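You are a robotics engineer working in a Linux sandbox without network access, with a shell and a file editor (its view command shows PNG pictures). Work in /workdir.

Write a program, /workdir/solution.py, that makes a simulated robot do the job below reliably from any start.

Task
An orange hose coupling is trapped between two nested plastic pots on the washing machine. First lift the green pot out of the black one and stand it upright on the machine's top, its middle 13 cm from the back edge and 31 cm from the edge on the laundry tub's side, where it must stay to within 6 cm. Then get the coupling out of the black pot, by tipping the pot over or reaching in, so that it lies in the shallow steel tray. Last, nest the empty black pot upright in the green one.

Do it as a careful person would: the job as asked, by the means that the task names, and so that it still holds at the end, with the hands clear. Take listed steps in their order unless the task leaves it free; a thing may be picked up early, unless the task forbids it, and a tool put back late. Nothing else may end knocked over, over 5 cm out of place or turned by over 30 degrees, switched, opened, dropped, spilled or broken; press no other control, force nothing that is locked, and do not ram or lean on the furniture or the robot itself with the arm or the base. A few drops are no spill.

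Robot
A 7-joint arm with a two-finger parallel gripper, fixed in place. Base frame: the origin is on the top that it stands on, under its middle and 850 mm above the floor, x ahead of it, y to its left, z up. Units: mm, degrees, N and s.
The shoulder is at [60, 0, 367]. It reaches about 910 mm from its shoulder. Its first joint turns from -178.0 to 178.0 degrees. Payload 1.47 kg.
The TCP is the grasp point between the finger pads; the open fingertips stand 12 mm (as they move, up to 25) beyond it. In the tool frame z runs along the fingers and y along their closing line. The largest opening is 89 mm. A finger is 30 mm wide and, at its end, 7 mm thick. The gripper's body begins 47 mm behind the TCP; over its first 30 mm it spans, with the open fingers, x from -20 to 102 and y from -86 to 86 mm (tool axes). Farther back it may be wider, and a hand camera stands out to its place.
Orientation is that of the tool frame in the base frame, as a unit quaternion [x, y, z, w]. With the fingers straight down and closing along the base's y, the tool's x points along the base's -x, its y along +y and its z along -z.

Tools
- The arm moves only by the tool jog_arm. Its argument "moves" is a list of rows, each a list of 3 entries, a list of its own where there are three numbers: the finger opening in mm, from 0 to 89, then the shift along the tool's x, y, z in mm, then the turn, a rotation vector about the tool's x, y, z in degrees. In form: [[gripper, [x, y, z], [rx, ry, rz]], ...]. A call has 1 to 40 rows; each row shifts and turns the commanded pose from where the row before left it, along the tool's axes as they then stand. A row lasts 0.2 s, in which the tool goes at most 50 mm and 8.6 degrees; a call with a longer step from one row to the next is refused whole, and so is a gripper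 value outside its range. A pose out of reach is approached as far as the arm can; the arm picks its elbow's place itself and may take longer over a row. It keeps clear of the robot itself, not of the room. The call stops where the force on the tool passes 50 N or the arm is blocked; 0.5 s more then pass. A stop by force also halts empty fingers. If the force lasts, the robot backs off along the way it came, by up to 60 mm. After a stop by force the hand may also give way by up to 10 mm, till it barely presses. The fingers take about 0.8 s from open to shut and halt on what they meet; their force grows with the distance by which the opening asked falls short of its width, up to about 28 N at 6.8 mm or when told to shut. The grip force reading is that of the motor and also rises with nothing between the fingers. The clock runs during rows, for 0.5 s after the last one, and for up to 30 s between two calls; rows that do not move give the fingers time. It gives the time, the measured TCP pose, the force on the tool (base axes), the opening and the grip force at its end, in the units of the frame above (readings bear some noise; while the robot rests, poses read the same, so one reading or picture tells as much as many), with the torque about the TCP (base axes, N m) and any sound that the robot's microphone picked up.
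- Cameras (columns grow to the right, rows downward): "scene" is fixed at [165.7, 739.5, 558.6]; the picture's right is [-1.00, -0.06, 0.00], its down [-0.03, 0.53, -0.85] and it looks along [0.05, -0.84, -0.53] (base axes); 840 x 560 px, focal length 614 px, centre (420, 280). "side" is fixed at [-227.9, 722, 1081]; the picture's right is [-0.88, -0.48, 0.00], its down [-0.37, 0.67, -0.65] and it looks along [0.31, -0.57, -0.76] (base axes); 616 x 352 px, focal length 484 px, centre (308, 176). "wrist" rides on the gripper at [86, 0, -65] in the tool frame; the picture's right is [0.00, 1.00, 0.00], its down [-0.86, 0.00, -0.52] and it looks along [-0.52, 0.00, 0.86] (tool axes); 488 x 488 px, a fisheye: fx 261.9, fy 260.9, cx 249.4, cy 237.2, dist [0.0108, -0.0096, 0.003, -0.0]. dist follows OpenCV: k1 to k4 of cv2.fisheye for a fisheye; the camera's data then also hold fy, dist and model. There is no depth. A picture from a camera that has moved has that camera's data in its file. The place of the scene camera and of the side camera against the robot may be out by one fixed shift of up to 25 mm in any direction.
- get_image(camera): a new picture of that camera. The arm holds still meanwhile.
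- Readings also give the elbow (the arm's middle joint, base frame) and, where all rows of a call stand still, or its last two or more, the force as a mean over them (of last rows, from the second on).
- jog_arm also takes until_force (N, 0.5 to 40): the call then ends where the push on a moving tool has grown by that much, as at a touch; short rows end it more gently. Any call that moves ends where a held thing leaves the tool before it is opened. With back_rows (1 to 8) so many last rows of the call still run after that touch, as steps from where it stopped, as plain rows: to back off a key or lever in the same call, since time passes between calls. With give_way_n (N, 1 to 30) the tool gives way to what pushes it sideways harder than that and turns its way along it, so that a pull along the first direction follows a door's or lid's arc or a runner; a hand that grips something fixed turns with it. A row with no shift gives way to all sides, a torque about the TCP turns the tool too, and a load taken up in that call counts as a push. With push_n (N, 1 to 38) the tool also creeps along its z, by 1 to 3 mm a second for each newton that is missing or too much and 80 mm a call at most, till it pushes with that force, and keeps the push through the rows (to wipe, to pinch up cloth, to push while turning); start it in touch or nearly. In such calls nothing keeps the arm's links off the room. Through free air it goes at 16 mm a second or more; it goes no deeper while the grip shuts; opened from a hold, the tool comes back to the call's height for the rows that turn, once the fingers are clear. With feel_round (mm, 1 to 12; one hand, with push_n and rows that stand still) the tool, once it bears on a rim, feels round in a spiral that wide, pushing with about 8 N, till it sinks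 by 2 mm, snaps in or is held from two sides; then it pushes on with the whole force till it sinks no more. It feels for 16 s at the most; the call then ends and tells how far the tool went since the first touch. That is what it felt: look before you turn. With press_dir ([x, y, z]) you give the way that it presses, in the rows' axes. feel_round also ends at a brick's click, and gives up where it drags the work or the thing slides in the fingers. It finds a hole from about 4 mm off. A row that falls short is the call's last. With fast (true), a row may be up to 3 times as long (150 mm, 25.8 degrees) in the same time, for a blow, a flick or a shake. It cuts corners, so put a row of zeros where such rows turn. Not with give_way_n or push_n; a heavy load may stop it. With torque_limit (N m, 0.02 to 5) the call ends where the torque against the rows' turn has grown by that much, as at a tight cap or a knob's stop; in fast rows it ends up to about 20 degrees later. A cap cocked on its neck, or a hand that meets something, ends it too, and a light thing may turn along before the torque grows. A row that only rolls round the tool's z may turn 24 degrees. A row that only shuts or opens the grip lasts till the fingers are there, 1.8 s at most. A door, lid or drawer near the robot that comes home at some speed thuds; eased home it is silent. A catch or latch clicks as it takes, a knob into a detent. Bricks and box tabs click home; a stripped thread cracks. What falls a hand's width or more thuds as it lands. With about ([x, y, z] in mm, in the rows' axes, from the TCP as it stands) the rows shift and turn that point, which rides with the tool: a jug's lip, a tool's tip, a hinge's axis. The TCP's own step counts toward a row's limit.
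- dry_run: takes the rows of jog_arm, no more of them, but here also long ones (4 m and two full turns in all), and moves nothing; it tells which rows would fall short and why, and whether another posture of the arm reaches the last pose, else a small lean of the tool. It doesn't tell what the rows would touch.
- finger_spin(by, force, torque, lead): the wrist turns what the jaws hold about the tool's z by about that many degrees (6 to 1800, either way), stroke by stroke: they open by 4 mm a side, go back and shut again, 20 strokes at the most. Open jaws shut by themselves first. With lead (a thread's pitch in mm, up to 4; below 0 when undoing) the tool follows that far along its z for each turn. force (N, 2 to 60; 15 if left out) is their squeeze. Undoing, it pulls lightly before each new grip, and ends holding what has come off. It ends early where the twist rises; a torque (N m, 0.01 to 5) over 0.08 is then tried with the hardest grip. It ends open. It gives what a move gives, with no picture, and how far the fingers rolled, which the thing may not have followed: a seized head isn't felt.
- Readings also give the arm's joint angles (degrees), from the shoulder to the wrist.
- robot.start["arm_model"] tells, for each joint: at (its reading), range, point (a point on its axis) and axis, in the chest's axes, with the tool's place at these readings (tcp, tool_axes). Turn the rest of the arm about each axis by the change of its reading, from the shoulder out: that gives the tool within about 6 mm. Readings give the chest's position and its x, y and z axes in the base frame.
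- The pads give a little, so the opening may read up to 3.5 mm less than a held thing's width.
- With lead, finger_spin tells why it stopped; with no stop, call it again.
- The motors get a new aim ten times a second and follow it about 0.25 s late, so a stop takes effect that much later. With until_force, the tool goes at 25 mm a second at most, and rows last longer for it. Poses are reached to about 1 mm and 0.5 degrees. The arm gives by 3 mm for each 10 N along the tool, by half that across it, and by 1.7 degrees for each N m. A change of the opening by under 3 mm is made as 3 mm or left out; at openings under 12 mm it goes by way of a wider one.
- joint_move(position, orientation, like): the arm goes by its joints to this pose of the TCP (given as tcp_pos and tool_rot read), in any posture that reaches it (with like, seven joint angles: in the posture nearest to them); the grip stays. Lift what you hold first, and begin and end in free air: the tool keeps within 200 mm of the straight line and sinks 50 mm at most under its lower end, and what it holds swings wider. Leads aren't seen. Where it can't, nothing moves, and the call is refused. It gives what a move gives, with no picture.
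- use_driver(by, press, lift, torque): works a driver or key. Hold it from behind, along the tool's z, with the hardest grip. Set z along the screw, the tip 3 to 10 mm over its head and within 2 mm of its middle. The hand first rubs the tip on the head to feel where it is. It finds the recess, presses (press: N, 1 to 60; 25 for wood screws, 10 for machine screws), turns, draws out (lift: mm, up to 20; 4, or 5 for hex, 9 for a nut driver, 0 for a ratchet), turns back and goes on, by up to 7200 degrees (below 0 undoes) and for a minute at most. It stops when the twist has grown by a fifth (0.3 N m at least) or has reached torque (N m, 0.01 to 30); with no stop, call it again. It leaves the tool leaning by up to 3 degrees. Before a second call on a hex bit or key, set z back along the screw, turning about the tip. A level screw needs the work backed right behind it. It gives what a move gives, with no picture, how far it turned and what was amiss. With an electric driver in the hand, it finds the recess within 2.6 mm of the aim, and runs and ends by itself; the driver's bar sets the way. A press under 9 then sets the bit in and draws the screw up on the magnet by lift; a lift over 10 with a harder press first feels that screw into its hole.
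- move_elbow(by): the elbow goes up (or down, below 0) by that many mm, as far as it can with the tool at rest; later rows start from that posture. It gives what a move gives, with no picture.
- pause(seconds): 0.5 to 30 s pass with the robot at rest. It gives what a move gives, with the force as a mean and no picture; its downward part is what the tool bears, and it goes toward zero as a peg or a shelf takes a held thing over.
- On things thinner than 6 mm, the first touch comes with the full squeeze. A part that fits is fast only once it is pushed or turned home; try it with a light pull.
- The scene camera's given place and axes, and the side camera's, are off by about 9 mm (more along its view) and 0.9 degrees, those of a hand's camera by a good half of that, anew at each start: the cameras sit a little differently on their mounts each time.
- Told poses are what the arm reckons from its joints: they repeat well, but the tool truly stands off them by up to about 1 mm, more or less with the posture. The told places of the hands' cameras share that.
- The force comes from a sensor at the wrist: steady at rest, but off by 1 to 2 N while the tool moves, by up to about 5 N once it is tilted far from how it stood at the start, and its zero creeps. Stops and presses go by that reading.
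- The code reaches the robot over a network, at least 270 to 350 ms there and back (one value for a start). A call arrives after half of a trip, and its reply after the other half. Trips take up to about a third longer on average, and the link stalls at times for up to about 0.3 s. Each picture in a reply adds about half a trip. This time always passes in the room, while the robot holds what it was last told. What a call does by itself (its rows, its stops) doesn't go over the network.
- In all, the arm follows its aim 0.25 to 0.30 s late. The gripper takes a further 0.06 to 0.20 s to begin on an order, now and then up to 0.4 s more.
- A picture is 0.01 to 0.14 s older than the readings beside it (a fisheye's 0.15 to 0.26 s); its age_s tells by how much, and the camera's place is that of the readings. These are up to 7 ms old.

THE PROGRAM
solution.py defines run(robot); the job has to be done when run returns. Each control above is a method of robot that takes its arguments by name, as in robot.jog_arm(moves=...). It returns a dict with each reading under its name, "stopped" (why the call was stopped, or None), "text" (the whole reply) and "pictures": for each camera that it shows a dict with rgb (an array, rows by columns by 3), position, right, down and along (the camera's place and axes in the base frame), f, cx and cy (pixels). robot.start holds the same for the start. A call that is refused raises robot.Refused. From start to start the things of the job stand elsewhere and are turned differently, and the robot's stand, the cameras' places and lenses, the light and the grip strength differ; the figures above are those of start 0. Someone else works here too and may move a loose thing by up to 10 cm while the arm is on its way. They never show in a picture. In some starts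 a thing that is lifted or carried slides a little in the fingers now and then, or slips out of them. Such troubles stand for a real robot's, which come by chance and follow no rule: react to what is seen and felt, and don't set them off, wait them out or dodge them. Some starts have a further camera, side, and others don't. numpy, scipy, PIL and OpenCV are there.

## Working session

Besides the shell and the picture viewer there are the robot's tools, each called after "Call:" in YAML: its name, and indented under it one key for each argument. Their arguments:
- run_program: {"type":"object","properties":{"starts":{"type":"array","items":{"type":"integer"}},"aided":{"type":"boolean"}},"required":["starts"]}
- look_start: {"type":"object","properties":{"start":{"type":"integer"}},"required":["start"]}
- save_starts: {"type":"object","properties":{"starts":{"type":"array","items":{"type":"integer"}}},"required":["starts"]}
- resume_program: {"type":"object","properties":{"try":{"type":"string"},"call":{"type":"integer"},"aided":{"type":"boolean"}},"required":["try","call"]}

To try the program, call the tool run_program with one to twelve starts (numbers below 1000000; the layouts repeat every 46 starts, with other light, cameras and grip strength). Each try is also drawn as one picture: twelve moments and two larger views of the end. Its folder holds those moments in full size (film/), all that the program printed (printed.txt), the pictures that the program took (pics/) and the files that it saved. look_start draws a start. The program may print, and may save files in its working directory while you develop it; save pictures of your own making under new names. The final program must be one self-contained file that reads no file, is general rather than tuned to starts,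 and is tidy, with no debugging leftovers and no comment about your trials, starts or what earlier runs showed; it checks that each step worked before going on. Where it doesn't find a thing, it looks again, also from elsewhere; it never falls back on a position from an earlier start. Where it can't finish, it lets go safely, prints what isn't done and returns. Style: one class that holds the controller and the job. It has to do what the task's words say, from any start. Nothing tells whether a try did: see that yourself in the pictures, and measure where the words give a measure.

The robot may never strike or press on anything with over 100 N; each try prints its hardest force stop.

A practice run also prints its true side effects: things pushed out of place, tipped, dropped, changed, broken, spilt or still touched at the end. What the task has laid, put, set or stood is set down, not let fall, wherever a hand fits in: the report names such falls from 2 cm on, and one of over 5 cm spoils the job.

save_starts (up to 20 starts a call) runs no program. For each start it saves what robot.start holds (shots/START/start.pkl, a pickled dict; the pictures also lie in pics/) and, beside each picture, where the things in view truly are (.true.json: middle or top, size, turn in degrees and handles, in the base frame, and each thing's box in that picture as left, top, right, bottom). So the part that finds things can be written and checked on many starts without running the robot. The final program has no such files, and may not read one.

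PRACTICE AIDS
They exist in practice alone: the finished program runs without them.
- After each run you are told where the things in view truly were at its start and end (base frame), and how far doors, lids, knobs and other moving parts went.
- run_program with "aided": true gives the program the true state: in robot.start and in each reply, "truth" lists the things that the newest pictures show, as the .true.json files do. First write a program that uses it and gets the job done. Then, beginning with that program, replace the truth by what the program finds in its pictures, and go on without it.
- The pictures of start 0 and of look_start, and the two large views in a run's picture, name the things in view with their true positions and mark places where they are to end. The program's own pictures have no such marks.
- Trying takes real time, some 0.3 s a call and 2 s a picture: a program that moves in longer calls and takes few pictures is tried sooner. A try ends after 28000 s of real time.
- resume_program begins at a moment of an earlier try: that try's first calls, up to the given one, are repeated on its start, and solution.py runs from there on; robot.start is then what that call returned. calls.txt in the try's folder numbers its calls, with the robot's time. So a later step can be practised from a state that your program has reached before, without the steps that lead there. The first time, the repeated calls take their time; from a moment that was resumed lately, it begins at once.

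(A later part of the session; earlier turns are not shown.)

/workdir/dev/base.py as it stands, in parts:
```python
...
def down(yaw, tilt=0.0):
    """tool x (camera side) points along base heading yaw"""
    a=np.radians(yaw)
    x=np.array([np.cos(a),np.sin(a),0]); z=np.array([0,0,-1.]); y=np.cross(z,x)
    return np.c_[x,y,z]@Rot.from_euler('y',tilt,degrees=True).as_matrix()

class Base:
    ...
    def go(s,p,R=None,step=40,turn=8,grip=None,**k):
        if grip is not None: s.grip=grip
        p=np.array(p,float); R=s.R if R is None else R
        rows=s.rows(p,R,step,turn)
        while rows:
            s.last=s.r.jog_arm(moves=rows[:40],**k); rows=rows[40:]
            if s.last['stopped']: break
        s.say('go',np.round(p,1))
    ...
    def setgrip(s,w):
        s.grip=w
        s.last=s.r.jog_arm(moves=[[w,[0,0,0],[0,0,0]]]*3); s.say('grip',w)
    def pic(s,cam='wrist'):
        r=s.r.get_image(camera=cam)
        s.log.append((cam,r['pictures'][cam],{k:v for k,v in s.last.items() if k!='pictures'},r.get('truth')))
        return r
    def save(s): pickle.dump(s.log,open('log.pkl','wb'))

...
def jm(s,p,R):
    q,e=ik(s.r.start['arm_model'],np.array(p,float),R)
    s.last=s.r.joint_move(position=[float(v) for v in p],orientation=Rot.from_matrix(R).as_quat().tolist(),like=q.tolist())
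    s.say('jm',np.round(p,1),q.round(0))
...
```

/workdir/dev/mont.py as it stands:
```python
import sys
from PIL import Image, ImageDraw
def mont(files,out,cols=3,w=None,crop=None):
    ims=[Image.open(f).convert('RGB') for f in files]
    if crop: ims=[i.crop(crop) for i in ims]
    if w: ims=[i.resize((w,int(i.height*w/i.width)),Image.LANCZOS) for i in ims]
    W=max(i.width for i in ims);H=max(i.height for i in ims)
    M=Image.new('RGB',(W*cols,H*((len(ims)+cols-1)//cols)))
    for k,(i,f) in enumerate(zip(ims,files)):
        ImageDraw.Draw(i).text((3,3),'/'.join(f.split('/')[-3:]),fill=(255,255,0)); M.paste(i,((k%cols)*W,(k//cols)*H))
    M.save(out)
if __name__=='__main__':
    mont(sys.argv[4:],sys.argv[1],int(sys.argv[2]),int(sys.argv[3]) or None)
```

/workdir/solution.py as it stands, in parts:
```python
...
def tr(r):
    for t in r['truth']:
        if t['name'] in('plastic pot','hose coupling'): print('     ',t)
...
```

Call:
run_program:
  starts: [4]
  aided: true

```text
start 4: the program ran to its end; ended at 45 s after 36 calls; force stops 0; side effects: none; picture: runs/004_start4/film.png
truly, at the start (base frame, mm): plastic pot middle [292.0, 203.0, 93.0], turned -135.0 degrees; washing machine top top [216.0, -32.0, 0.0], turned -135.0 degrees; parts tray middle [419.0, 62.0, 11.0], turned -135.0 degrees; plastic pot middle [292.0, 203.0, 41.0], turned -135.0 degrees; hand towel middle [244.0, -307.0, 447.0], its own corners [[322.0, -221.0, 334.0], [159.0, -371.0, 339.0], [173.0, -387.0, 332.0], [330.0, -235.0, 338.0]], 6% lying open; sponge middle [532.0, -52.0, 16.0]; hex nut middle [389.0, 45.0, 8.0], turned -95.0 degrees; hex nut middle [424.0, 59.0, 8.0], turned -115.0 degrees; hex nut middle [437.0, 93.0, 8.0], turned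 -135.0 degrees
truly, at the end (base frame, mm): plastic pot middle [299.0, -145.0, 41.0], turned 162.0 degrees; washing machine top top [216.0, -32.0, 0.0], turned -135.0 degrees; hose coupling middle [298.0, 192.0, 29.0], turned -90.0 degrees; parts tray middle [419.0, 62.0, 11.0], turned -135.0 degrees; plastic pot middle [297.0, 193.0, 41.0], turned -135.0 degrees; hex nut middle [437.0, 93.0, 8.0], turned -135.0 degrees; hex nut middle [389.0, 45.0, 8.0], turned -95.0 degrees; hex nut middle [424.0, 59.0, 8.0], turned -115.0 degrees; washing machine soap drawer middle [207.0, 239.0, -80.0], slid to 0.0 (shut 0.0, open 200.0); sponge middle [532.0, -52.0, 16.0]; washing machine program dial middle [15.0, 176.0, -73.0], turned to 0.0 degrees (shut 0.0, open 315.0)
truly, parts that move: washing machine soap drawer slides from 0 (shut) to 200 (open) mm: 0 at the start, 0 to 0 on the way, 0 at the end; washing machine program dial turns from 0 (shut) to 315 (open) degrees: 0 at the start, 0 to 0 on the way, 0 at the end; washing machine power button slides from 0 (shut) to 2 (open) mm: -0 at the start, -0 to -0 on the way, -0 at the end
4.4, 166.0, 10.4, 51.5, -6.2] el [-67.8, -56.0, 630.0] None []
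      {'name': 'plastic pot', 'centre': [299.0, -145.0, 41.0], 'size': [87.0, 87.0, 81.0], 'yaw': 162.0, 'tilt': 0, 'foot_top_z': [0.0, 81.0]}
      {'name': 'hose coupling', 'centre': [298.0, 192.0, 29.0], 'size': [32.0, 32.0, 46.0], 'yaw': -90.0, 'tilt': 0, 'foot_top_z': [6.0, 52.0]}
      {'name': 'plastic pot', 'centre': [297.0, 193.0, 41.0], 'size': [87.0, 87.0, 81.0], 'yaw': -135.0, 'tilt': 0, 'foot_top_z': [0.0, 81.0]}
go [233.8 154.1 120. ] | 38.0 [234.2, 154.5, 119.6] F [-0.1, -0.4, 0.2] T [0.06, 0.0, 0.01] w 88.8 0.0 j [30.1, -16.5, 16.1, 176.3, 14.1, 20.2, -7.8] el [23.1, -5.0, 661.8] None []
      {'name': 'plastic pot', 'centre': [299.0, -145.0, 41.0], 'size': [87.0, 87.0, 81.0], 'yaw': 162.0, 'tilt': 0, 'foot_top_z': [0.0, 81.0]}
      {'name': 'hose coupling', 'centre': [298.0, 192.0, 29.0], 'size': [32.0, 32.0, 46.0], 'yaw': -90.0, 'tilt': 0, 'foot_top_z': [6.0, 52.0]}
      {'name': 'plastic pot', 'centre': [297.0, 193.0, 41.0], 'size': [87.0, 87.0, 81.0], 'yaw': -135.0, 'tilt': 0, 'foot_top_z': [0.0, 81.0]}
go [261.4 177.3 140. ] | 40.5 [260.7, 177.0, 140.5] F [0.1, -0.3, 0.1] T [0.05, 0.02, 0.01] w 88.8 0.1 j [27.5, -15.6, 16.7, 169.6, 10.9, 25.7, -6.3] el [26.0, -1.0, 663.1] None []
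      {'name': 'plastic pot', 'centre': [299.0, -145.0, 41.0], 'size': [87.0, 87.0, 81.0], 'yaw': 162.0, 'tilt': 0, 'foot_top_z': [0.0, 81.0]}
      {'name': 'hose coupling', 'centre': [298.0, 192.0, 29.0], 'size': [32.0, 32.0, 46.0], 'yaw': -90.0, 'tilt': 0, 'foot_top_z': [6.0, 52.0]}
      {'name': 'plastic pot', 'centre': [297.0, 193.0, 41.0], 'size': [87.0, 87.0, 81.0], 'yaw': -135.0, 'tilt': 0, 'foot_top_z': [0.0, 81.0]}
go [292. 203. 140.] | 42.2 [292.1, 202.7, 139.2] F [0.1, -0.3, 0.1] T [0.04, 0.01, 0.0] w 88.8 0.1 j [23.8, -7.1, 18.7, 161.9, 4.5, 24.8, -1.3] el [65.0, 21.0, 664.0] None []
      {'name': 'plastic pot', 'centre': [299.0, -145.0, 41.0], 'size': [87.0, 87.0, 81.0], 'yaw': 162.0, 'tilt': 0, 'foot_top_z': [0.0, 81.0]}
      {'name': 'hose coupling', 'centre': [298.0, 192.0, 29.0], 'size': [32.0, 32.0, 46.0], 'yaw': -90.0, 'tilt': 0, 'foot_top_z': [6.0, 52.0]}
      {'name': 'plastic pot', 'centre': [297.0, 193.0, 41.0], 'size': [87.0, 87.0, 81.0], 'yaw': -135.0, 'tilt': 0, 'foot_top_z': [0.0, 81.0]}
go [292. 203. 240.] | 44.1 [290.8, 202.5, 239.8] F [0.2, -0.4, -0.1] T [0.04, 0.04, 0.01] w 88.8 0.0 j [26.1, -26.2, 15.4, 156.5, 8.9, 49.0, -5.8] el [-21.2, -23.9, 652.1] None []
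```

```bash
cd /workdir/runs/004_start4; cut -c1-230 printed.txt | sed "s/'name': //; s/'size': \[87.0, 87.0, 81.0\], //" | head -48; python3 ../../dev/mont.py /tmp/a.png 4 400 $(ls pics/*wrist.png | tail -n +2)
```

```text
jm [350  50 400] [ 10. -37.  -0. 137.  -0.  79.  -0.] | 4.1 [349.9, 49.9, 399.8] F [0.1, 0.1, 0.1] T [-0.02, 0.02, 0.0] w 88.8 0.0 j [10.0, -36.8, -0.1, 137.4, -0.1, 79.2, -0.2] el [-72.1, -23.1, 633.2] None []
go [292. 203. 300.] | 6.6 [291.0, 203.4, 300.3] F [0.0, 0.0, 0.0] T [-0.01, 0.01, 0.0] w 88.8 0.1 j [26.5, -31.5, 13.4, 149.5, 8.2, 61.8, -5.9] el [-43.1, -38.1, 644.0] None []
go [292. 203. 200.] | 8.6 [292.9, 202.6, 199.9] F [-0.3, -0.3, -0.4] T [0.04, -0.04, -0.01] w 88.8 0.1 j [25.9, -19.5, 16.1, 159.2, 8.4, 40.0, -5.2] el [7.9, -8.9, 660.1] None []
go [318. 172. 180.] | 10.8 [318.5, 172.0, 180.2] F [0.0, 0.0, 0.0] T [0.0, 0.0, 0.0] w 39.6 0.1 j [22.2, -15.3, 12.4, 160.1, 5.7, 35.0, -10.5] el [30.0, 0.1, 663.0] None []
go [318. 172. 141.] | 12.8 [317.9, 171.9, 140.9] F [0.0, 0.0, 0.1] T [0.0, 0.01, 0.01] w 39.6 0.1 j [21.2, -7.0, 13.3, 161.4, 3.8, 25.4, -9.0] el [70.0, 17.1, 663.9] None []
grip 0 | 15.7 [319.0, 173.2, 143.9] F [-1.0, 0.7, 6.4] T [0.26, 0.26, 0.01] w 7.2 27.4 j [21.6, -7.4, 12.8, 161.2, 5.3, 26.0, -10.4] el [68.0, 16.2, 664.0] None []
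      {'plastic pot', 'centre': [294.0, 203.0, 93.0], 'yaw': -136.0, 'tilt': 4, 'foot_top_z': [49.0, 136.0]}
      {'plastic pot', 'centre': [295.0, 201.0, 40.0], 'yaw': -135.0, 'tilt': 0, 'foot_top_z': [0.0, 81.0]}
go [318. 172. 160.] | 18.4 [316.6, 170.9, 157.0] F [-0.1, 0.0, -0.2] T [0.0, -0.01, 0.01] w 5.6 26.9 j [21.6, -10.9, 13.2, 161.2, 4.3, 29.6, -9.2] el [51.1, 9.0, 664.0] None []
go [318. 172. 240.] | 20.4 [318.0, 172.0, 240.5] F [0.2, 0.0, 0.0] T [-0.01, 0.02, 0.0] w 5.6 26.7 j [22.7, -25.1, 11.5, 155.9, 5.9, 48.9, -10.9] el [-15.9, -20.1, 653.9] None []
      {'plastic pot', 'centre': [297.0, 198.0, 184.0], 'yaw': -136.0, 'tilt': 11, 'foot_top_z': [135.0, 234.0]}
      {'hose coupling', 'centre': [298.0, 192.0, 29.0], 'size': [32.0, 32.0, 46.0], 'yaw': -90.0, 'tilt': 0, 'foot_top_z': [6.0, 52.0]}
      {'plastic pot', 'centre': [297.0, 193.0, 41.0], 'yaw': -135.0, 'tilt': 0, 'foot_top_z': [0.0, 81.0]}
go [ 291.2 -173.3  200. ] | 24.8 [291.7, -172.7, 199.2] F [0.1, 0.0, -0.2] T [0.0, 0.03, 0.0] w 5.6 27.4 j [-21.7, -24.4, -16.7, 163.0, -10.3, 40.8, -9.2] el [-15.1, 14.1, 655.0] None []
      {'plastic pot', 'centre': [303.0, -141.0, 143.0], 'yaw': 164.0, 'tilt': 11, 'foot_top_z': [95.0, 192.0]}
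      {'hose coupling', 'centre': [298.0, 192.0, 29.0], 'size': [32.0, 32.0, 46.0], 'yaw': -90.0, 'tilt': 0, 'foot_top_z': [6.0, 52.0]}
      {'plastic pot', 'centre': [297.0, 193.0, 41.0], 'yaw': -135.0, 'tilt': 0, 'foot_top_z': [0.0, 81.0]}
go [ 291.2 -173.3  105. ] | 26.8 [290.5, -172.7, 104.6] F [0.1, 0.1, -0.3] T [-0.01, 0.02, 0.01] w 5.6 26.6 j [-17.1, -1.2, -20.1, 165.6, -1.3, 15.8, -15.5] el [96.0, -29.9, 660.9] None []
go [ 291.2 -173.3   70. ] | 28.2 [290.5, -172.9, 100.8] F [0.0, -0.2, 0.0] T [0.02, 0.01, 0.0] w 5.6 26.8 j [-16.8, 0.0, -20.0, 165.5, 0.2, 14.8, -16.6] el [102.1, -31.2, 660.0] stopped in row 3: the force on the tool changed by a
      {'plastic pot', 'centre': [302.0, -141.0, 45.0], 'yaw': 163.0, 'tilt': 10, 'foot_top_z': [-4.0, 94.0]}
      {'hose coupling', 'centre': [298.0, 192.0, 29.0], 'size': [32.0, 32.0, 46.0], 'yaw': -90.0, 'tilt': 0, 'foot_top_z': [6.0, 52.0]}
      {'plastic pot', 'centre': [297.0, 193.0, 41.0], 'yaw': -135.0, 'tilt': 0, 'foot_top_z': [0.0, 81.0]}
grip 40 | 31.0 [290.5, -173.0, 100.8] F [0.1, -0.2, 0.1] T [0.02, 0.02, 0.0] w 40.0 0.1 j [-16.8, 0.0, -20.0, 165.5, 0.2, 14.8, -16.9] el [102.1, -31.2, 660.0] None []
go [ 291.2 -173.3  230. ] | 32.8 [291.1, -173.2, 230.4] F [0.1, -0.4, 0.1] T [0.07, 0.01, 0.0] w 40.0 0.1 j [-20.9, -29.4, -16.8, 160.3, -10.9, 48.6, -8.2] el [-38.9, 22.1, 647.0] None []
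      {'plastic pot', 'centre': [299.0, -145.0, 41.0], 'yaw': 162.0, 'tilt': 0, 'foot_top_z': [0.0, 81.0]}
      {'hose coupling', 'centre': [298.0, 192.0, 29.0], 'size': [32.0, 32.0, 46.0], 'yaw': -90.0, 'tilt': 0, 'foot_top_z': [6.0, 52.0]}
      {'plastic pot', 'centre': [297.0, 193.0, 41.0], 'yaw': -135.0, 'tilt': 0, 'foot_top_z': [0.0, 81.0]}
go [252.5 169.8 230. ] | 35.9 [250.8, 170.3, 228.9] F [0.2, -0.1, 0.0] T [0.04, 0.02, 0.0] w 88.8 0.0 j [29.1, -37.8, 14.4, 166.0, 10.4, 51.5, -6.2] el [-67.8, -56.0, 630.0] None []
      {'plastic pot', 'centre': [299.0, -145.0, 41.0], 'yaw': 162.0, 'tilt': 0, 'foot_top_z': [0.0, 81.0]}
      {'hose coupling', 'centre': [298.0, 192.0, 29.0], 'size': [32.0, 32.0, 46.0], 'yaw': -90.0, 'tilt': 0, 'foot_top_z': [6.0, 52.0]}
      {'plastic pot', 'centre': [297.0, 193.0, 41.0], 'yaw': -135.0, 'tilt': 0, 'foot_top_z': [0.0, 81.0]}
go [233.8 154.1 120. ] | 38.0 [234.2, 154.5, 119.6] F [-0.1, -0.4, 0.2] T [0.06, 0.0, 0.01] w 88.8 0.0 j [30.1, -16.5, 16.1, 176.3, 14.1, 20.2, -7.8] el [23.1, -5.0, 661.8] None []
      {'plastic pot', 'centre': [299.0, -145.0, 41.0], 'yaw': 162.0, 'tilt': 0, 'foot_top_z': [0.0, 81.0]}
      {'hose coupling', 'centre': [298.0, 192.0, 29.0], 'size': [32.0, 32.0, 46.0], 'yaw': -90.0, 'tilt': 0, 'foot_top_z': [6.0, 52.0]}
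      {'plastic pot', 'centre': [297.0, 193.0, 41.0], 'yaw': -135.0, 'tilt': 0, 'foot_top_z': [0.0, 81.0]}
go [261.4 177.3 140. ] | 40.5 [260.7, 177.0, 140.5] F [0.1, -0.3, 0.1] T [0.05, 0.02, 0.01] w 88.8 0.1 j [27.5, -15.6, 16.7, 169.6, 10.9, 25.7, -6.3] el [26.0, -1.0, 663.1] None []
      {'plastic pot', 'centre': [299.0, -145.0, 41.0], 'yaw': 162.0, 'tilt': 0, 'foot_top_z': [0.0, 81.0]}
      {'hose coupling', 'centre': [298.0, 192.0, 29.0], 'size': [32.0, 32.0, 46.0], 'yaw': -90.0, 'tilt': 0, 'foot_top_z': [6.0, 52.0]}
      {'plastic pot', 'centre': [297.0, 193.0, 41.0], 'yaw': -135.0, 'tilt': 0, 'foot_top_z': [0.0, 81.0]}
go [292. 203. 140.] | 42.2 [292.1, 202.7, 139.2] F [0.1, -0.3, 0.1] T [0.04, 0.01, 0.0] w 88.8 0.1 j [23.8, -7.1, 18.7, 161.9, 4.5, 24.8, -1.3] el [65.0, 21.0, 664.0] None []
      {'plastic pot', 'centre': [299.0, -145.0, 41.0], 'yaw': 162.0, 'tilt': 0, 'foot_top_z': [0.0, 81.0]}
      {'hose coupling', 'centre': [298.0, 192.0, 29.0], 'size': [32.0, 32.0, 46.0], 'yaw': -90.0, 'tilt': 0, 'foot_top_z': [6.0, 52.0]}
      {'plastic pot', 'centre': [297.0, 193.0, 41.0], 'yaw': -135.0, 'tilt': 0, 'foot_top_z': [0.0, 81.0]}
go [292. 203. 240.] | 44.1 [290.8, 202.5, 239.8] F [0.2, -0.4, -0.1] T [0.04, 0.04, 0.01] w 88.8 0.0 j [26.1, -26.2, 15.4, 156.5, 8.9, 49.0, -5.8] el [-21.2, -23.9, 652.1] None []
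```

View /tmp/a.png

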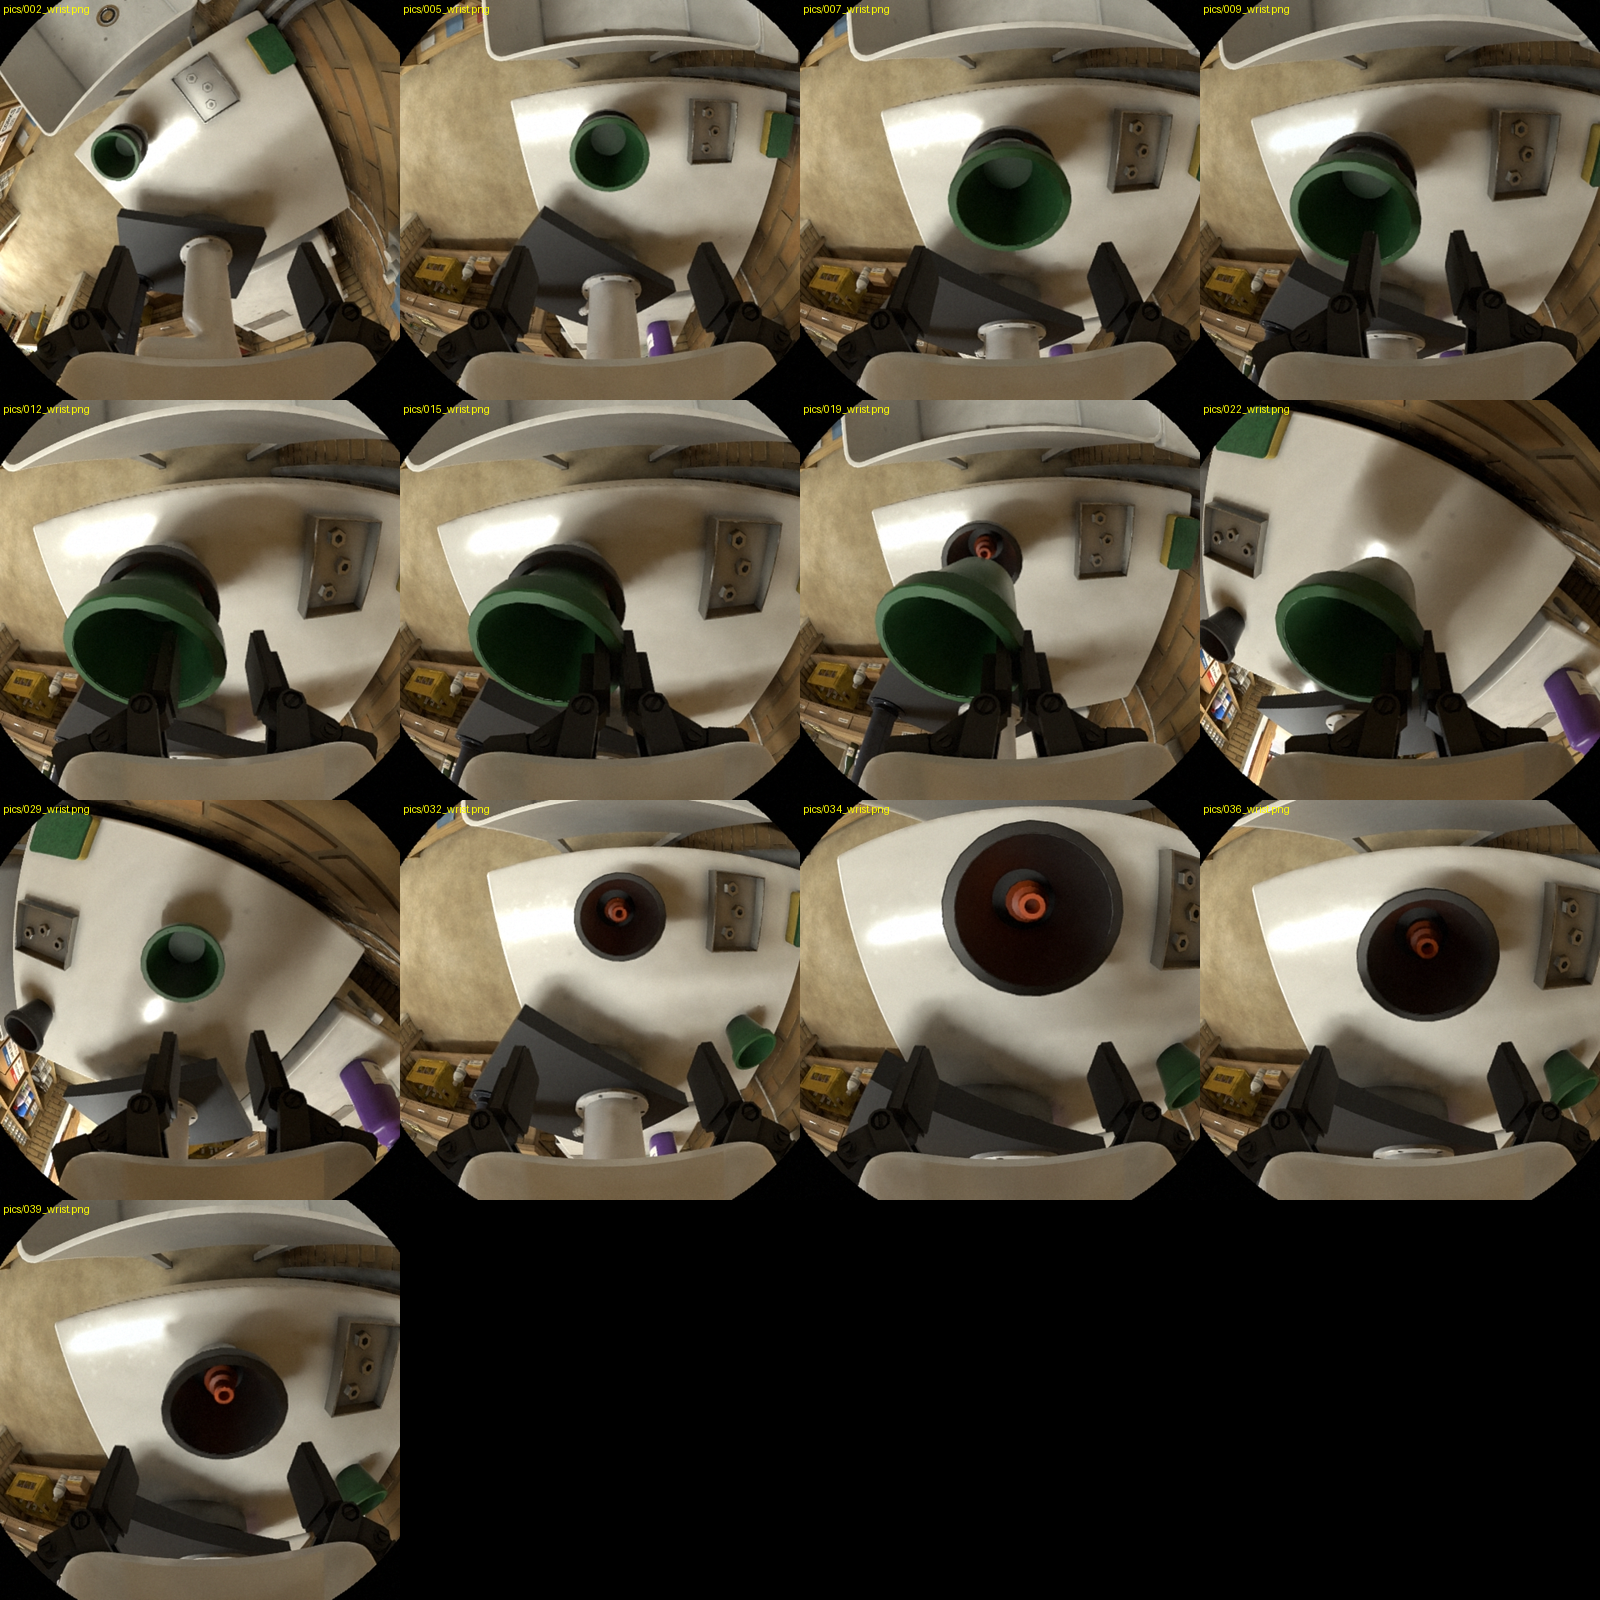

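```bash
cd /workdir/runs/004_start4; python3 - <<'E'
from PIL import Image
import numpy as np
def g(im): return Image.fromarray((255*(np.array(im)/255.)**0.7).astype('uint8'))
M=Image.new('RGB',(1600,1100))
M.paste(g(Image.open('pics/039_wrist.png').crop((230,190,320,280)).resize((500,500),Image.BICUBIC)),(0,0))
M.paste(g(Image.open('pics/034_wrist.png').crop((225,75,325,175)).resize((500,500),Image.BICUBIC)),(500,0))
import glob
s=sorted(glob.glob('pics/*scene.png')); print(s)
M.paste(g(Image.open(s[1]).crop((220,130,520,430)).resize((600,600),Image.BICUBIC)),(1000,0))
M.paste(Image.open('film.png').crop((0,600,1280,1000)).resize((1600,500)),(0,600))
M.save('/tmp/a.png')
E
cd /workdir; python3 - <<'E'
import json,numpy as np
for s in range(30):
    T={}
    for c in('scene','side','wrist'):
        for t in json.load(open(f'shots/{s}/pics/000_{c}.true.json'))['things']:
            T[(t['name'],tuple(t.get('centre',t.get('top'))))]=t
    T=list(T.values())
    top=[t for t in T if t['name']=='washing machine top'][0]; tr=[t for t in T if t['name']=='parts tray'][0]
    a=np.radians(top['yaw']); A=np.array([[np.cos(a),np.sin(a)],[-np.sin(a),np.cos(a)]])
    print(s,'robot',(A@(np.array([60,0])-top['top'][:2])).round(),'tray',(A@(np.array(tr['centre'][:2])-top['top'][:2])).round(),sorted((A@(np.array(t['centre'][:2])-tr['centre'][:2])).round().tolist() for t in T if t['name']=='hex nut'))
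E
```

```text
['pics/000_scene.png', 'pics/013_scene.png', 'pics/016_scene.png', 'pics/020_scene.png', 'pics/026_scene.png', 'pics/041_scene.png']
0 robot [  37. -132.] tray [-210.  -40.] [[-35.0, -11.0], [-1.0, 4.0], [33.0, -11.0]]
1 robot [ 88. -82.] tray [-153.   35.] [[-35.0, -10.0], [-1.0, 5.0], [33.0, -10.0]]
2 robot [ 138. -132.] tray [-210.  -53.] [[-35.0, -9.0], [-1.0, 5.0], [33.0, -9.0]]
3 robot [138. -83.] tray [-122.   35.] [[-35.0, -10.0], [-1.0, 6.0], [33.0, -10.0]]
4 robot [  88. -133.] tray [-210.   77.] [[-35.0, -9.0], [-1.0, 6.0], [33.0, -9.0]]
5 robot [  88. -133.] tray [-210.  -54.] [[-35.0, -10.0], [-1.0, 5.0], [33.0, -10.0]]
6 robot [ 138. -132.] tray [-124.   35.] [[-35.0, -10.0], [-1.0, 5.0], [33.0, -10.0]]
7 robot [  37. -132.] tray [-257.   35.] [[-35.0, -11.0], [-1.0, 5.0], [33.0, -11.0]]
8 robot [  88. -133.] tray [-210.  -43.] [[-35.0, -11.0], [-1.0, 5.0], [33.0, -11.0]]
9 robot [ 138. -132.] tray [-113.   35.] [[-35.0, -10.0]]
10 robot [ 138. -132.] tray [-133.   35.] [[-35.0, -11.0], [-1.0, 5.0], [33.0, -11.0]]
11 robot [  88. -133.] tray [-210.   84.] [[-35.0, -11.0], [-1.0, 4.0], [33.0, -11.0]]
12 robot [ 138. -132.] tray [-252.   35.] [[-35.0, -10.0], [-1.0, 5.0], [33.0, -10.0]]
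13 robot [ 88. -82.] tray [-210.   -5.] [[-35.0, -9.0], [-1.0, 5.0], [33.0, -9.0]]
14 robot [ 138. -132.] tray [-167.   35.] [[-1.0, 5.0], [33.0, -11.0]]
15 robot [ 120. -125.] tray [-94.  35.] []
16 robot [138. -83.] tray [-247.   35.] [[-35.0, -10.0], [-1.0, 5.0], [33.0, -10.0]]
17 robot [138. -83.] tray [-138.   35.] [[-35.0, -10.0], [-1.0, 5.0], [33.0, -10.0]]
18 robot [ 138. -132.] tray [-210.   77.] [[-35.0, -9.0], [-1.0, 5.0], [33.0, -9.0]]
19 robot [138. -83.] tray [-131.   35.] []
20 robot [  88. -133.] tray [-210.  -47.] []
21 robot [  88. -133.] tray [-210.   67.] [[-35.0, -9.0], [-1.0, 5.0], [33.0, -9.0]]
22 robot [ 88. -82.] tray [-168.   35.] []
23 robot [ 138. -132.] tray [-130.   35.] []
24 robot [  88. -133.] tray [-167.   34.] []
25 robot [ 88. -82.] tray [-257.   35.] [[-34.0, -10.0], [-1.0, 5.0], [34.0, -10.0]]
26 robot [ 138. -132.] tray [-106.   35.] [[-35.0, -11.0], [-1.0, 5.0], [33.0, -11.0]]
27 robot [ 88. -82.] tray [-210.   -6.] [[-35.0, -11.0], [-1.0, 5.0]]
28 robot [138. -83.] tray [-110.   35.] []
29 robot [ 138. -132.] tray [-95.  35.] [[-35.0, -10.0], [-1.0, 5.0], [33.0, -10.0]]
```

View /tmp/a.png

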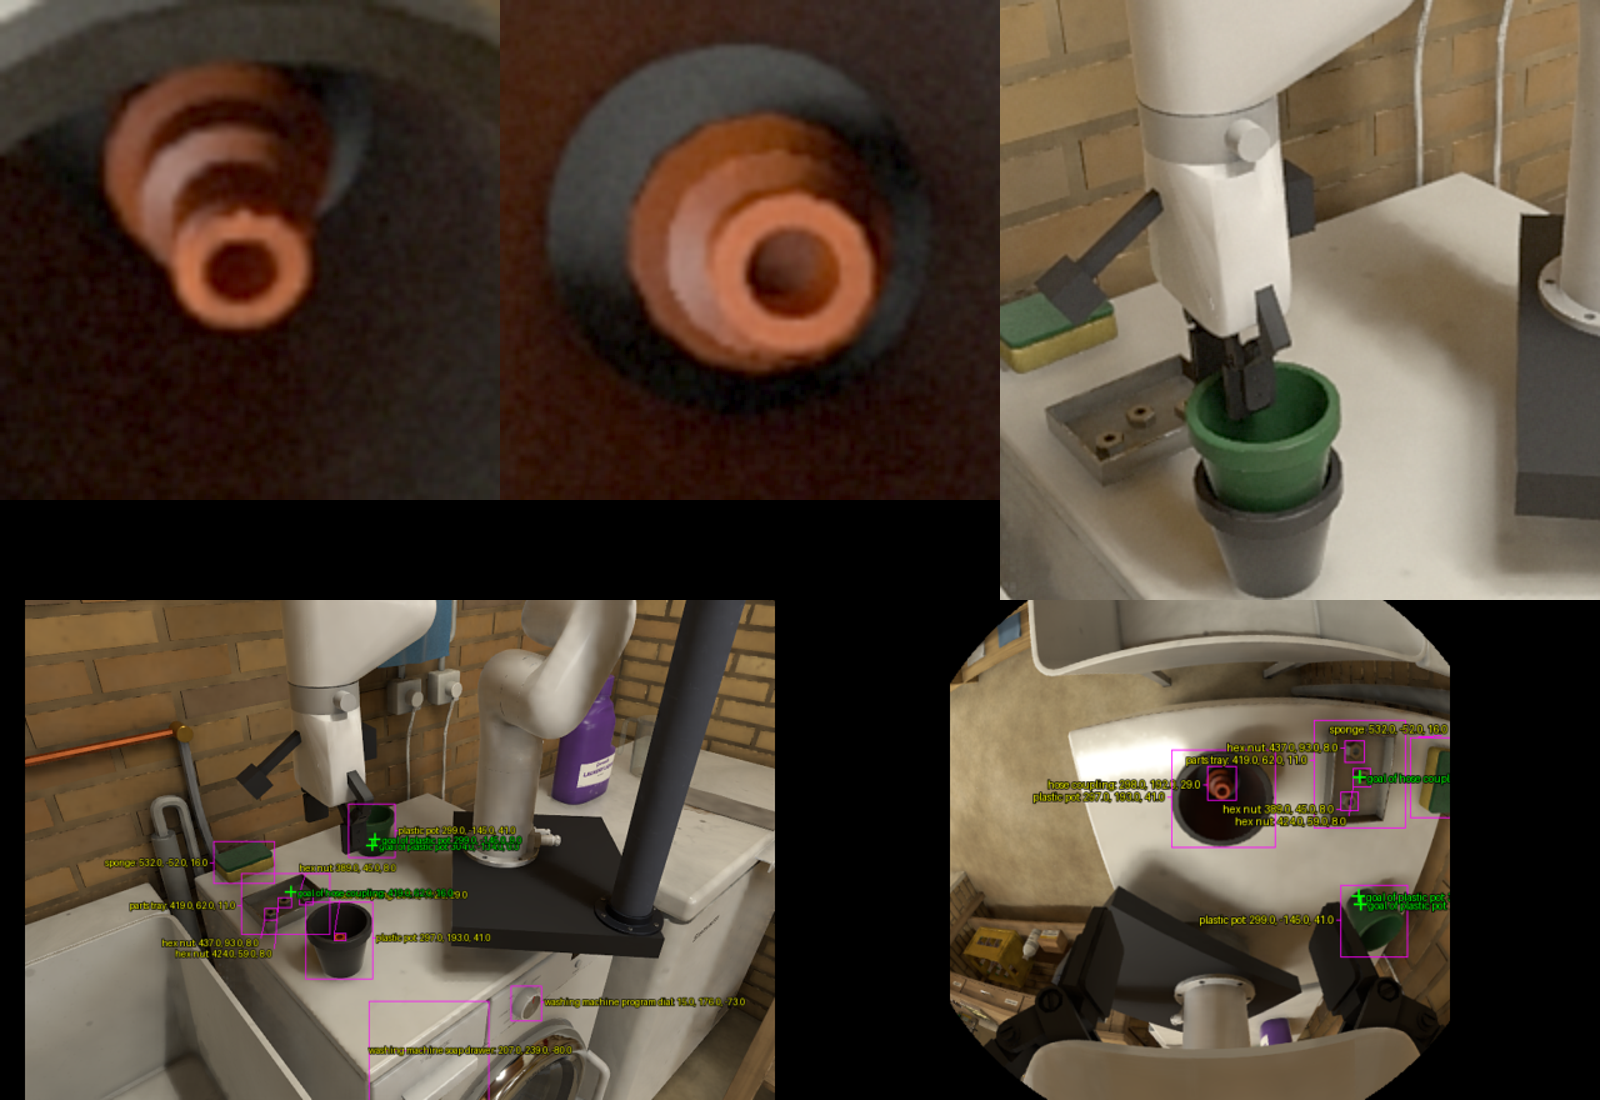

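```bash
cd /workdir; cat dev/base.py > solution.py; cat >> solution.py <<'E'

def tr(r):
    for t in r['truth']:
        if t['name'] in('plastic pot','hose coupling'): print('     ',t['name'],t['centre'],t['yaw'],t['tilt'],t['foot_top_z'])
    return r['truth']
def near(T,name,p):
    return np.array(min([t for t in T if t['name']==name],key=lambda t:np.linalg.norm(np.array(t['centre'])-p))['centre'])
def pinch(c,top,h,depth):
    R0=down(h); y=R0[:,1]
    R=R0@Rot.from_euler('x',11,degrees=True).as_matrix()
    rim=np.array([*c,top])+y*41
    return rim-R[:,2]*(25-depth),R
def run(robot):
    b=Base(robot)
    T=robot.start['truth']
    pots=sorted([t for t in T if t['name']=='plastic pot'],key=lambda t:t['centre'][2])
    c=np.array(pots[1]['centre'][:2]); 
    top=[t for t in T if t['name']=='washing machine top'][0]
    a=np.radians(top['yaw']); ex=np.array([np.cos(a),np.sin(a)]); ey=np.array([-ex[1],ex[0]])
    goal=np.array(top['top'][:2])+10*ex+136*ey
    b.jm([350,50,400],down(10))
    p,R=pinch(c,133,40,28)
    b.go(p-R[:,2]*60,R,grip=36)
    b.go(p,R,step=15)
    b.setgrip(0); tr(b.pic())
    b.go(p+[0,0,20],R,step=5); tr(b.pic())
    b.go(p+[0,0,60],R,step=15); tr(b.pic()); b.pic('scene')
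    p,R=pinch(goal,81,-20,28)
    b.go(p+[0,0,112],R); tr(b.pic())
    b.go(p+[0,0,10],R)
    b.go(p+[0,0,-10],R,step=2,until_force=3); tr(b.pic())
    b.setgrip(30)
    b.go(b.pos-R[:,2]*60,R); b.go(b.pos+[0,0,40],R)
    R=down(40); x=R[:2,0]
    b.go([*c,150],R,grip=32); T=tr(b.pic())
    k=near(T,'hose coupling',[*c,0])
    b.go([*k[:2],110],R); b.pic()
    b.go([*k[:2],59],R,step=5,until_force=3); tr(b.pic()); b.pic('scene')
    b.setgrip(0); tr(b.pic())
    b.go([*k[:2],160],R,step=15); tr(b.pic()); b.pic('scene')
    s=np.array([300,30])
    b.go([*s,160],R); b.go([*s,65],R); b.go([*s,45],R,step=2,until_force=3); tr(b.pic())
    b.setgrip(60)
    b.go([*s,120],R); tr(b.pic())
    b.go([*(s-x*30),100],down(40,-35)); tr(b.pic())
    b.go([*(s+x*10),80],down(40,-35)); tr(b.pic())
    b.go([*(s+x*10),160],down(40)); T=tr(b.pic())
    c=near(T,'plastic pot',[*c,40])[:2]; g=near(T,'plastic pot',[*goal,40])[:2]
    p,R=pinch(c,81,40,15)
    b.go(p-R[:,2]*60,R,grip=36)
    b.go(p,R,step=15)
    b.setgrip(0); tr(b.pic())
    b.go(p+[0,0,20],R,step=5); tr(b.pic())
    b.go(p+[0,0,100],R,step=15); tr(b.pic())
    p,R=pinch(g,81,-20,15)
    b.go(p+[0,0,100],R); tr(b.pic())
    b.go(p+[0,0,50],R); tr(b.pic())
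    b.go(p+[0,0,0],R,step=2,until_force=3); tr(b.pic())
    b.setgrip(30)
    b.go(b.pos-R[:,2]*60,R); tr(b.pic()); b.pic('scene')
    b.save()
E
```

```text
(no output)
```

Call:
run_program:
  starts: [4]
  aided: true

```text
start 4: the program ran to its end; ended at 86 s after 61 calls; force stops 0; side effects: hand towel is still touched; picture: runs/005_start4/film.png
truly, at the start (base frame, mm): plastic pot middle [292.0, 203.0, 93.0], turned -135.0 degrees; washing machine top top [216.0, -32.0, 0.0], turned -135.0 degrees; parts tray middle [419.0, 62.0, 11.0], turned -135.0 degrees; plastic pot middle [292.0, 203.0, 41.0], turned -135.0 degrees; hand towel middle [244.0, -307.0, 447.0], its own corners [[322.0, -221.0, 334.0], [159.0, -371.0, 339.0], [173.0, -387.0, 332.0], [330.0, -235.0, 338.0]], 6% lying open; sponge middle [532.0, -52.0, 16.0]; hex nut middle [389.0, 45.0, 8.0], turned -95.0 degrees; hex nut middle [424.0, 59.0, 8.0], turned -115.0 degrees; hex nut middle [437.0, 93.0, 8.0], turned -135.0 degrees
truly, at the end (base frame, mm): plastic pot middle [306.0, -134.0, 41.0], turned 164.0 degrees; washing machine top top [216.0, -32.0, 0.0], turned -135.0 degrees; hose coupling middle [300.0, 31.0, 23.0], turned -90.0 degrees; parts tray middle [419.0, 62.0, 11.0], turned -135.0 degrees; plastic pot middle [306.0, -133.0, 66.0], turned 164.0 degrees; hand towel middle [246.0, -308.0, 447.0], its own corners [[324.0, -224.0, 334.0], [159.0, -371.0, 339.0], [174.0, -388.0, 332.0], [334.0, -239.0, 338.0]], 6% lying open; hex nut middle [389.0, 45.0, 8.0], turned -95.0 degrees; sponge middle [532.0, -52.0, 16.0]; hex nut middle [424.0, 59.0, 8.0], turned -115.0 degrees; hex nut middle [437.0, 93.0, 8.0], turned -135.0 degrees
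truly, parts that move: washing machine soap drawer slides from 0 (shut) to 200 (open) mm: 0 at the start, 0 to 0 on the way, 0 at the end; washing machine program dial turns from 0 (shut) to 315 (open) degrees: 0 at the start, 0 to 0 on the way, 0 at the end; washing machine power button slides from 0 (shut) to 2 (open) mm: -0 at the start, -0 to -0 on the way, -0 at the end
0.8] | 69.6 [319.1, 172.1, 110.3] F [0.2, -0.2, 0.0] T [0.03, 0.02, 0.0] w 6.0 26.8 j [40.2, 2.1, -9.0, 158.5, 29.3, 23.8, -36.1] el [112.9, 34.2, 657.9] None []
      plastic pot [305.0, -134.0, 41.0] 164.0 0 [0.0, 81.0]
      hose coupling [300.0, 31.0, 23.0] -90.0 0 [0.0, 46.0]
      plastic pot [291.0, 206.0, 60.0] -135.0 0 [19.0, 101.0]
go [318.6 171.1 190.8] | 72.1 [317.8, 170.3, 191.1] F [0.2, -0.2, 0.0] T [0.03, 0.03, 0.0] w 6.0 27.9 j [36.0, -15.6, -8.6, 157.9, 13.4, 40.6, -22.5] el [41.0, -23.0, 663.2] None []
      plastic pot [305.0, -134.0, 41.0] 164.0 0 [0.0, 81.0]
      hose coupling [300.0, 31.0, 23.0] -90.0 0 [0.0, 46.0]
      plastic pot [291.0, 205.0, 141.0] -135.0 0 [100.0, 182.0]
go [ 290.3 -174.3  190.8] | 75.3 [290.8, -174.7, 191.8] F [0.5, 0.0, 0.0] T [0.0, 0.08, 0.01] w 6.0 27.6 j [-9.1, -22.6, -36.5, 160.2, -4.3, 42.6, -19.8] el [-17.9, -18.9, 654.0] None []
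      plastic pot [305.0, -134.0, 41.0] 164.0 0 [0.0, 81.0]
      hose coupling [300.0, 31.0, 23.0] -90.0 0 [0.0, 46.0]
      plastic pot [307.0, -133.0, 142.0] 165.0 1 [101.0, 183.0]
go [ 290.3 -174.3  140.8] | 77.0 [290.7, -174.4, 141.5] F [0.1, -0.3, 0.4] T [0.02, 0.02, 0.01] w 6.0 27.4 j [-2.3, -11.0, -42.1, 162.2, 4.9, 30.4, -28.2] el [41.0, -34.1, 661.7] None []
      plastic pot [305.0, -134.0, 41.0] 164.0 0 [0.0, 81.0]
      hose coupling [300.0, 31.0, 23.0] -90.0 0 [0.0, 46.0]
      plastic pot [306.0, -133.0, 91.0] 165.0 1 [50.0, 132.0]
go [ 290.3 -174.3   90.8] | 81.2 [290.7, -174.1, 116.5] F [0.4, -0.2, 0.3] T [0.01, 0.06, 0.02] w 6.0 27.4 j [3.4, -3.3, -44.8, 162.0, 18.2, 25.4, -38.4] el [83.1, -36.0, 661.9] stopped in row 14: the force on the tool changed by as much as was asked; the commanded pose now lies on the row's line, as far along as the tool got []
      plastic pot [306.0, -134.0, 41.0] 164.0 0 [0.0, 81.0]
      hose coupling [300.0, 31.0, 23.0] -90.0 0 [0.0, 46.0]
      plastic pot [306.0, -133.0, 66.0] 165.0 1 [25.0, 107.0]
grip 30 | 83.6 [290.8, -174.1, 116.6] F [0.3, -0.2, 0.4] T [0.03, 0.06, 0.01] w 30.0 0.1 j [3.4, -3.3, -44.8, 162.0, 18.2, 25.4, -38.4] el [83.1, -36.0, 661.9] None []
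go [ 286.9 -184.9  175.5] | 84.8 [286.3, -184.8, 175.4] F [0.1, -0.2, 0.2] T [0.04, 0.02, 0.01] w 30.0 0.0 j [-7.3, -18.5, -40.4, 160.0, -3.0, 39.2, -23.0] el [1.1, -27.0, 657.9] None []
      plastic pot [306.0, -134.0, 41.0] 164.0 0 [0.0, 81.0]
      hose coupling [300.0, 31.0, 23.0] -90.0 0 [0.0, 46.0]
      plastic pot [306.0, -133.0, 66.0] 164.0 1 [24.0, 107.0]
```

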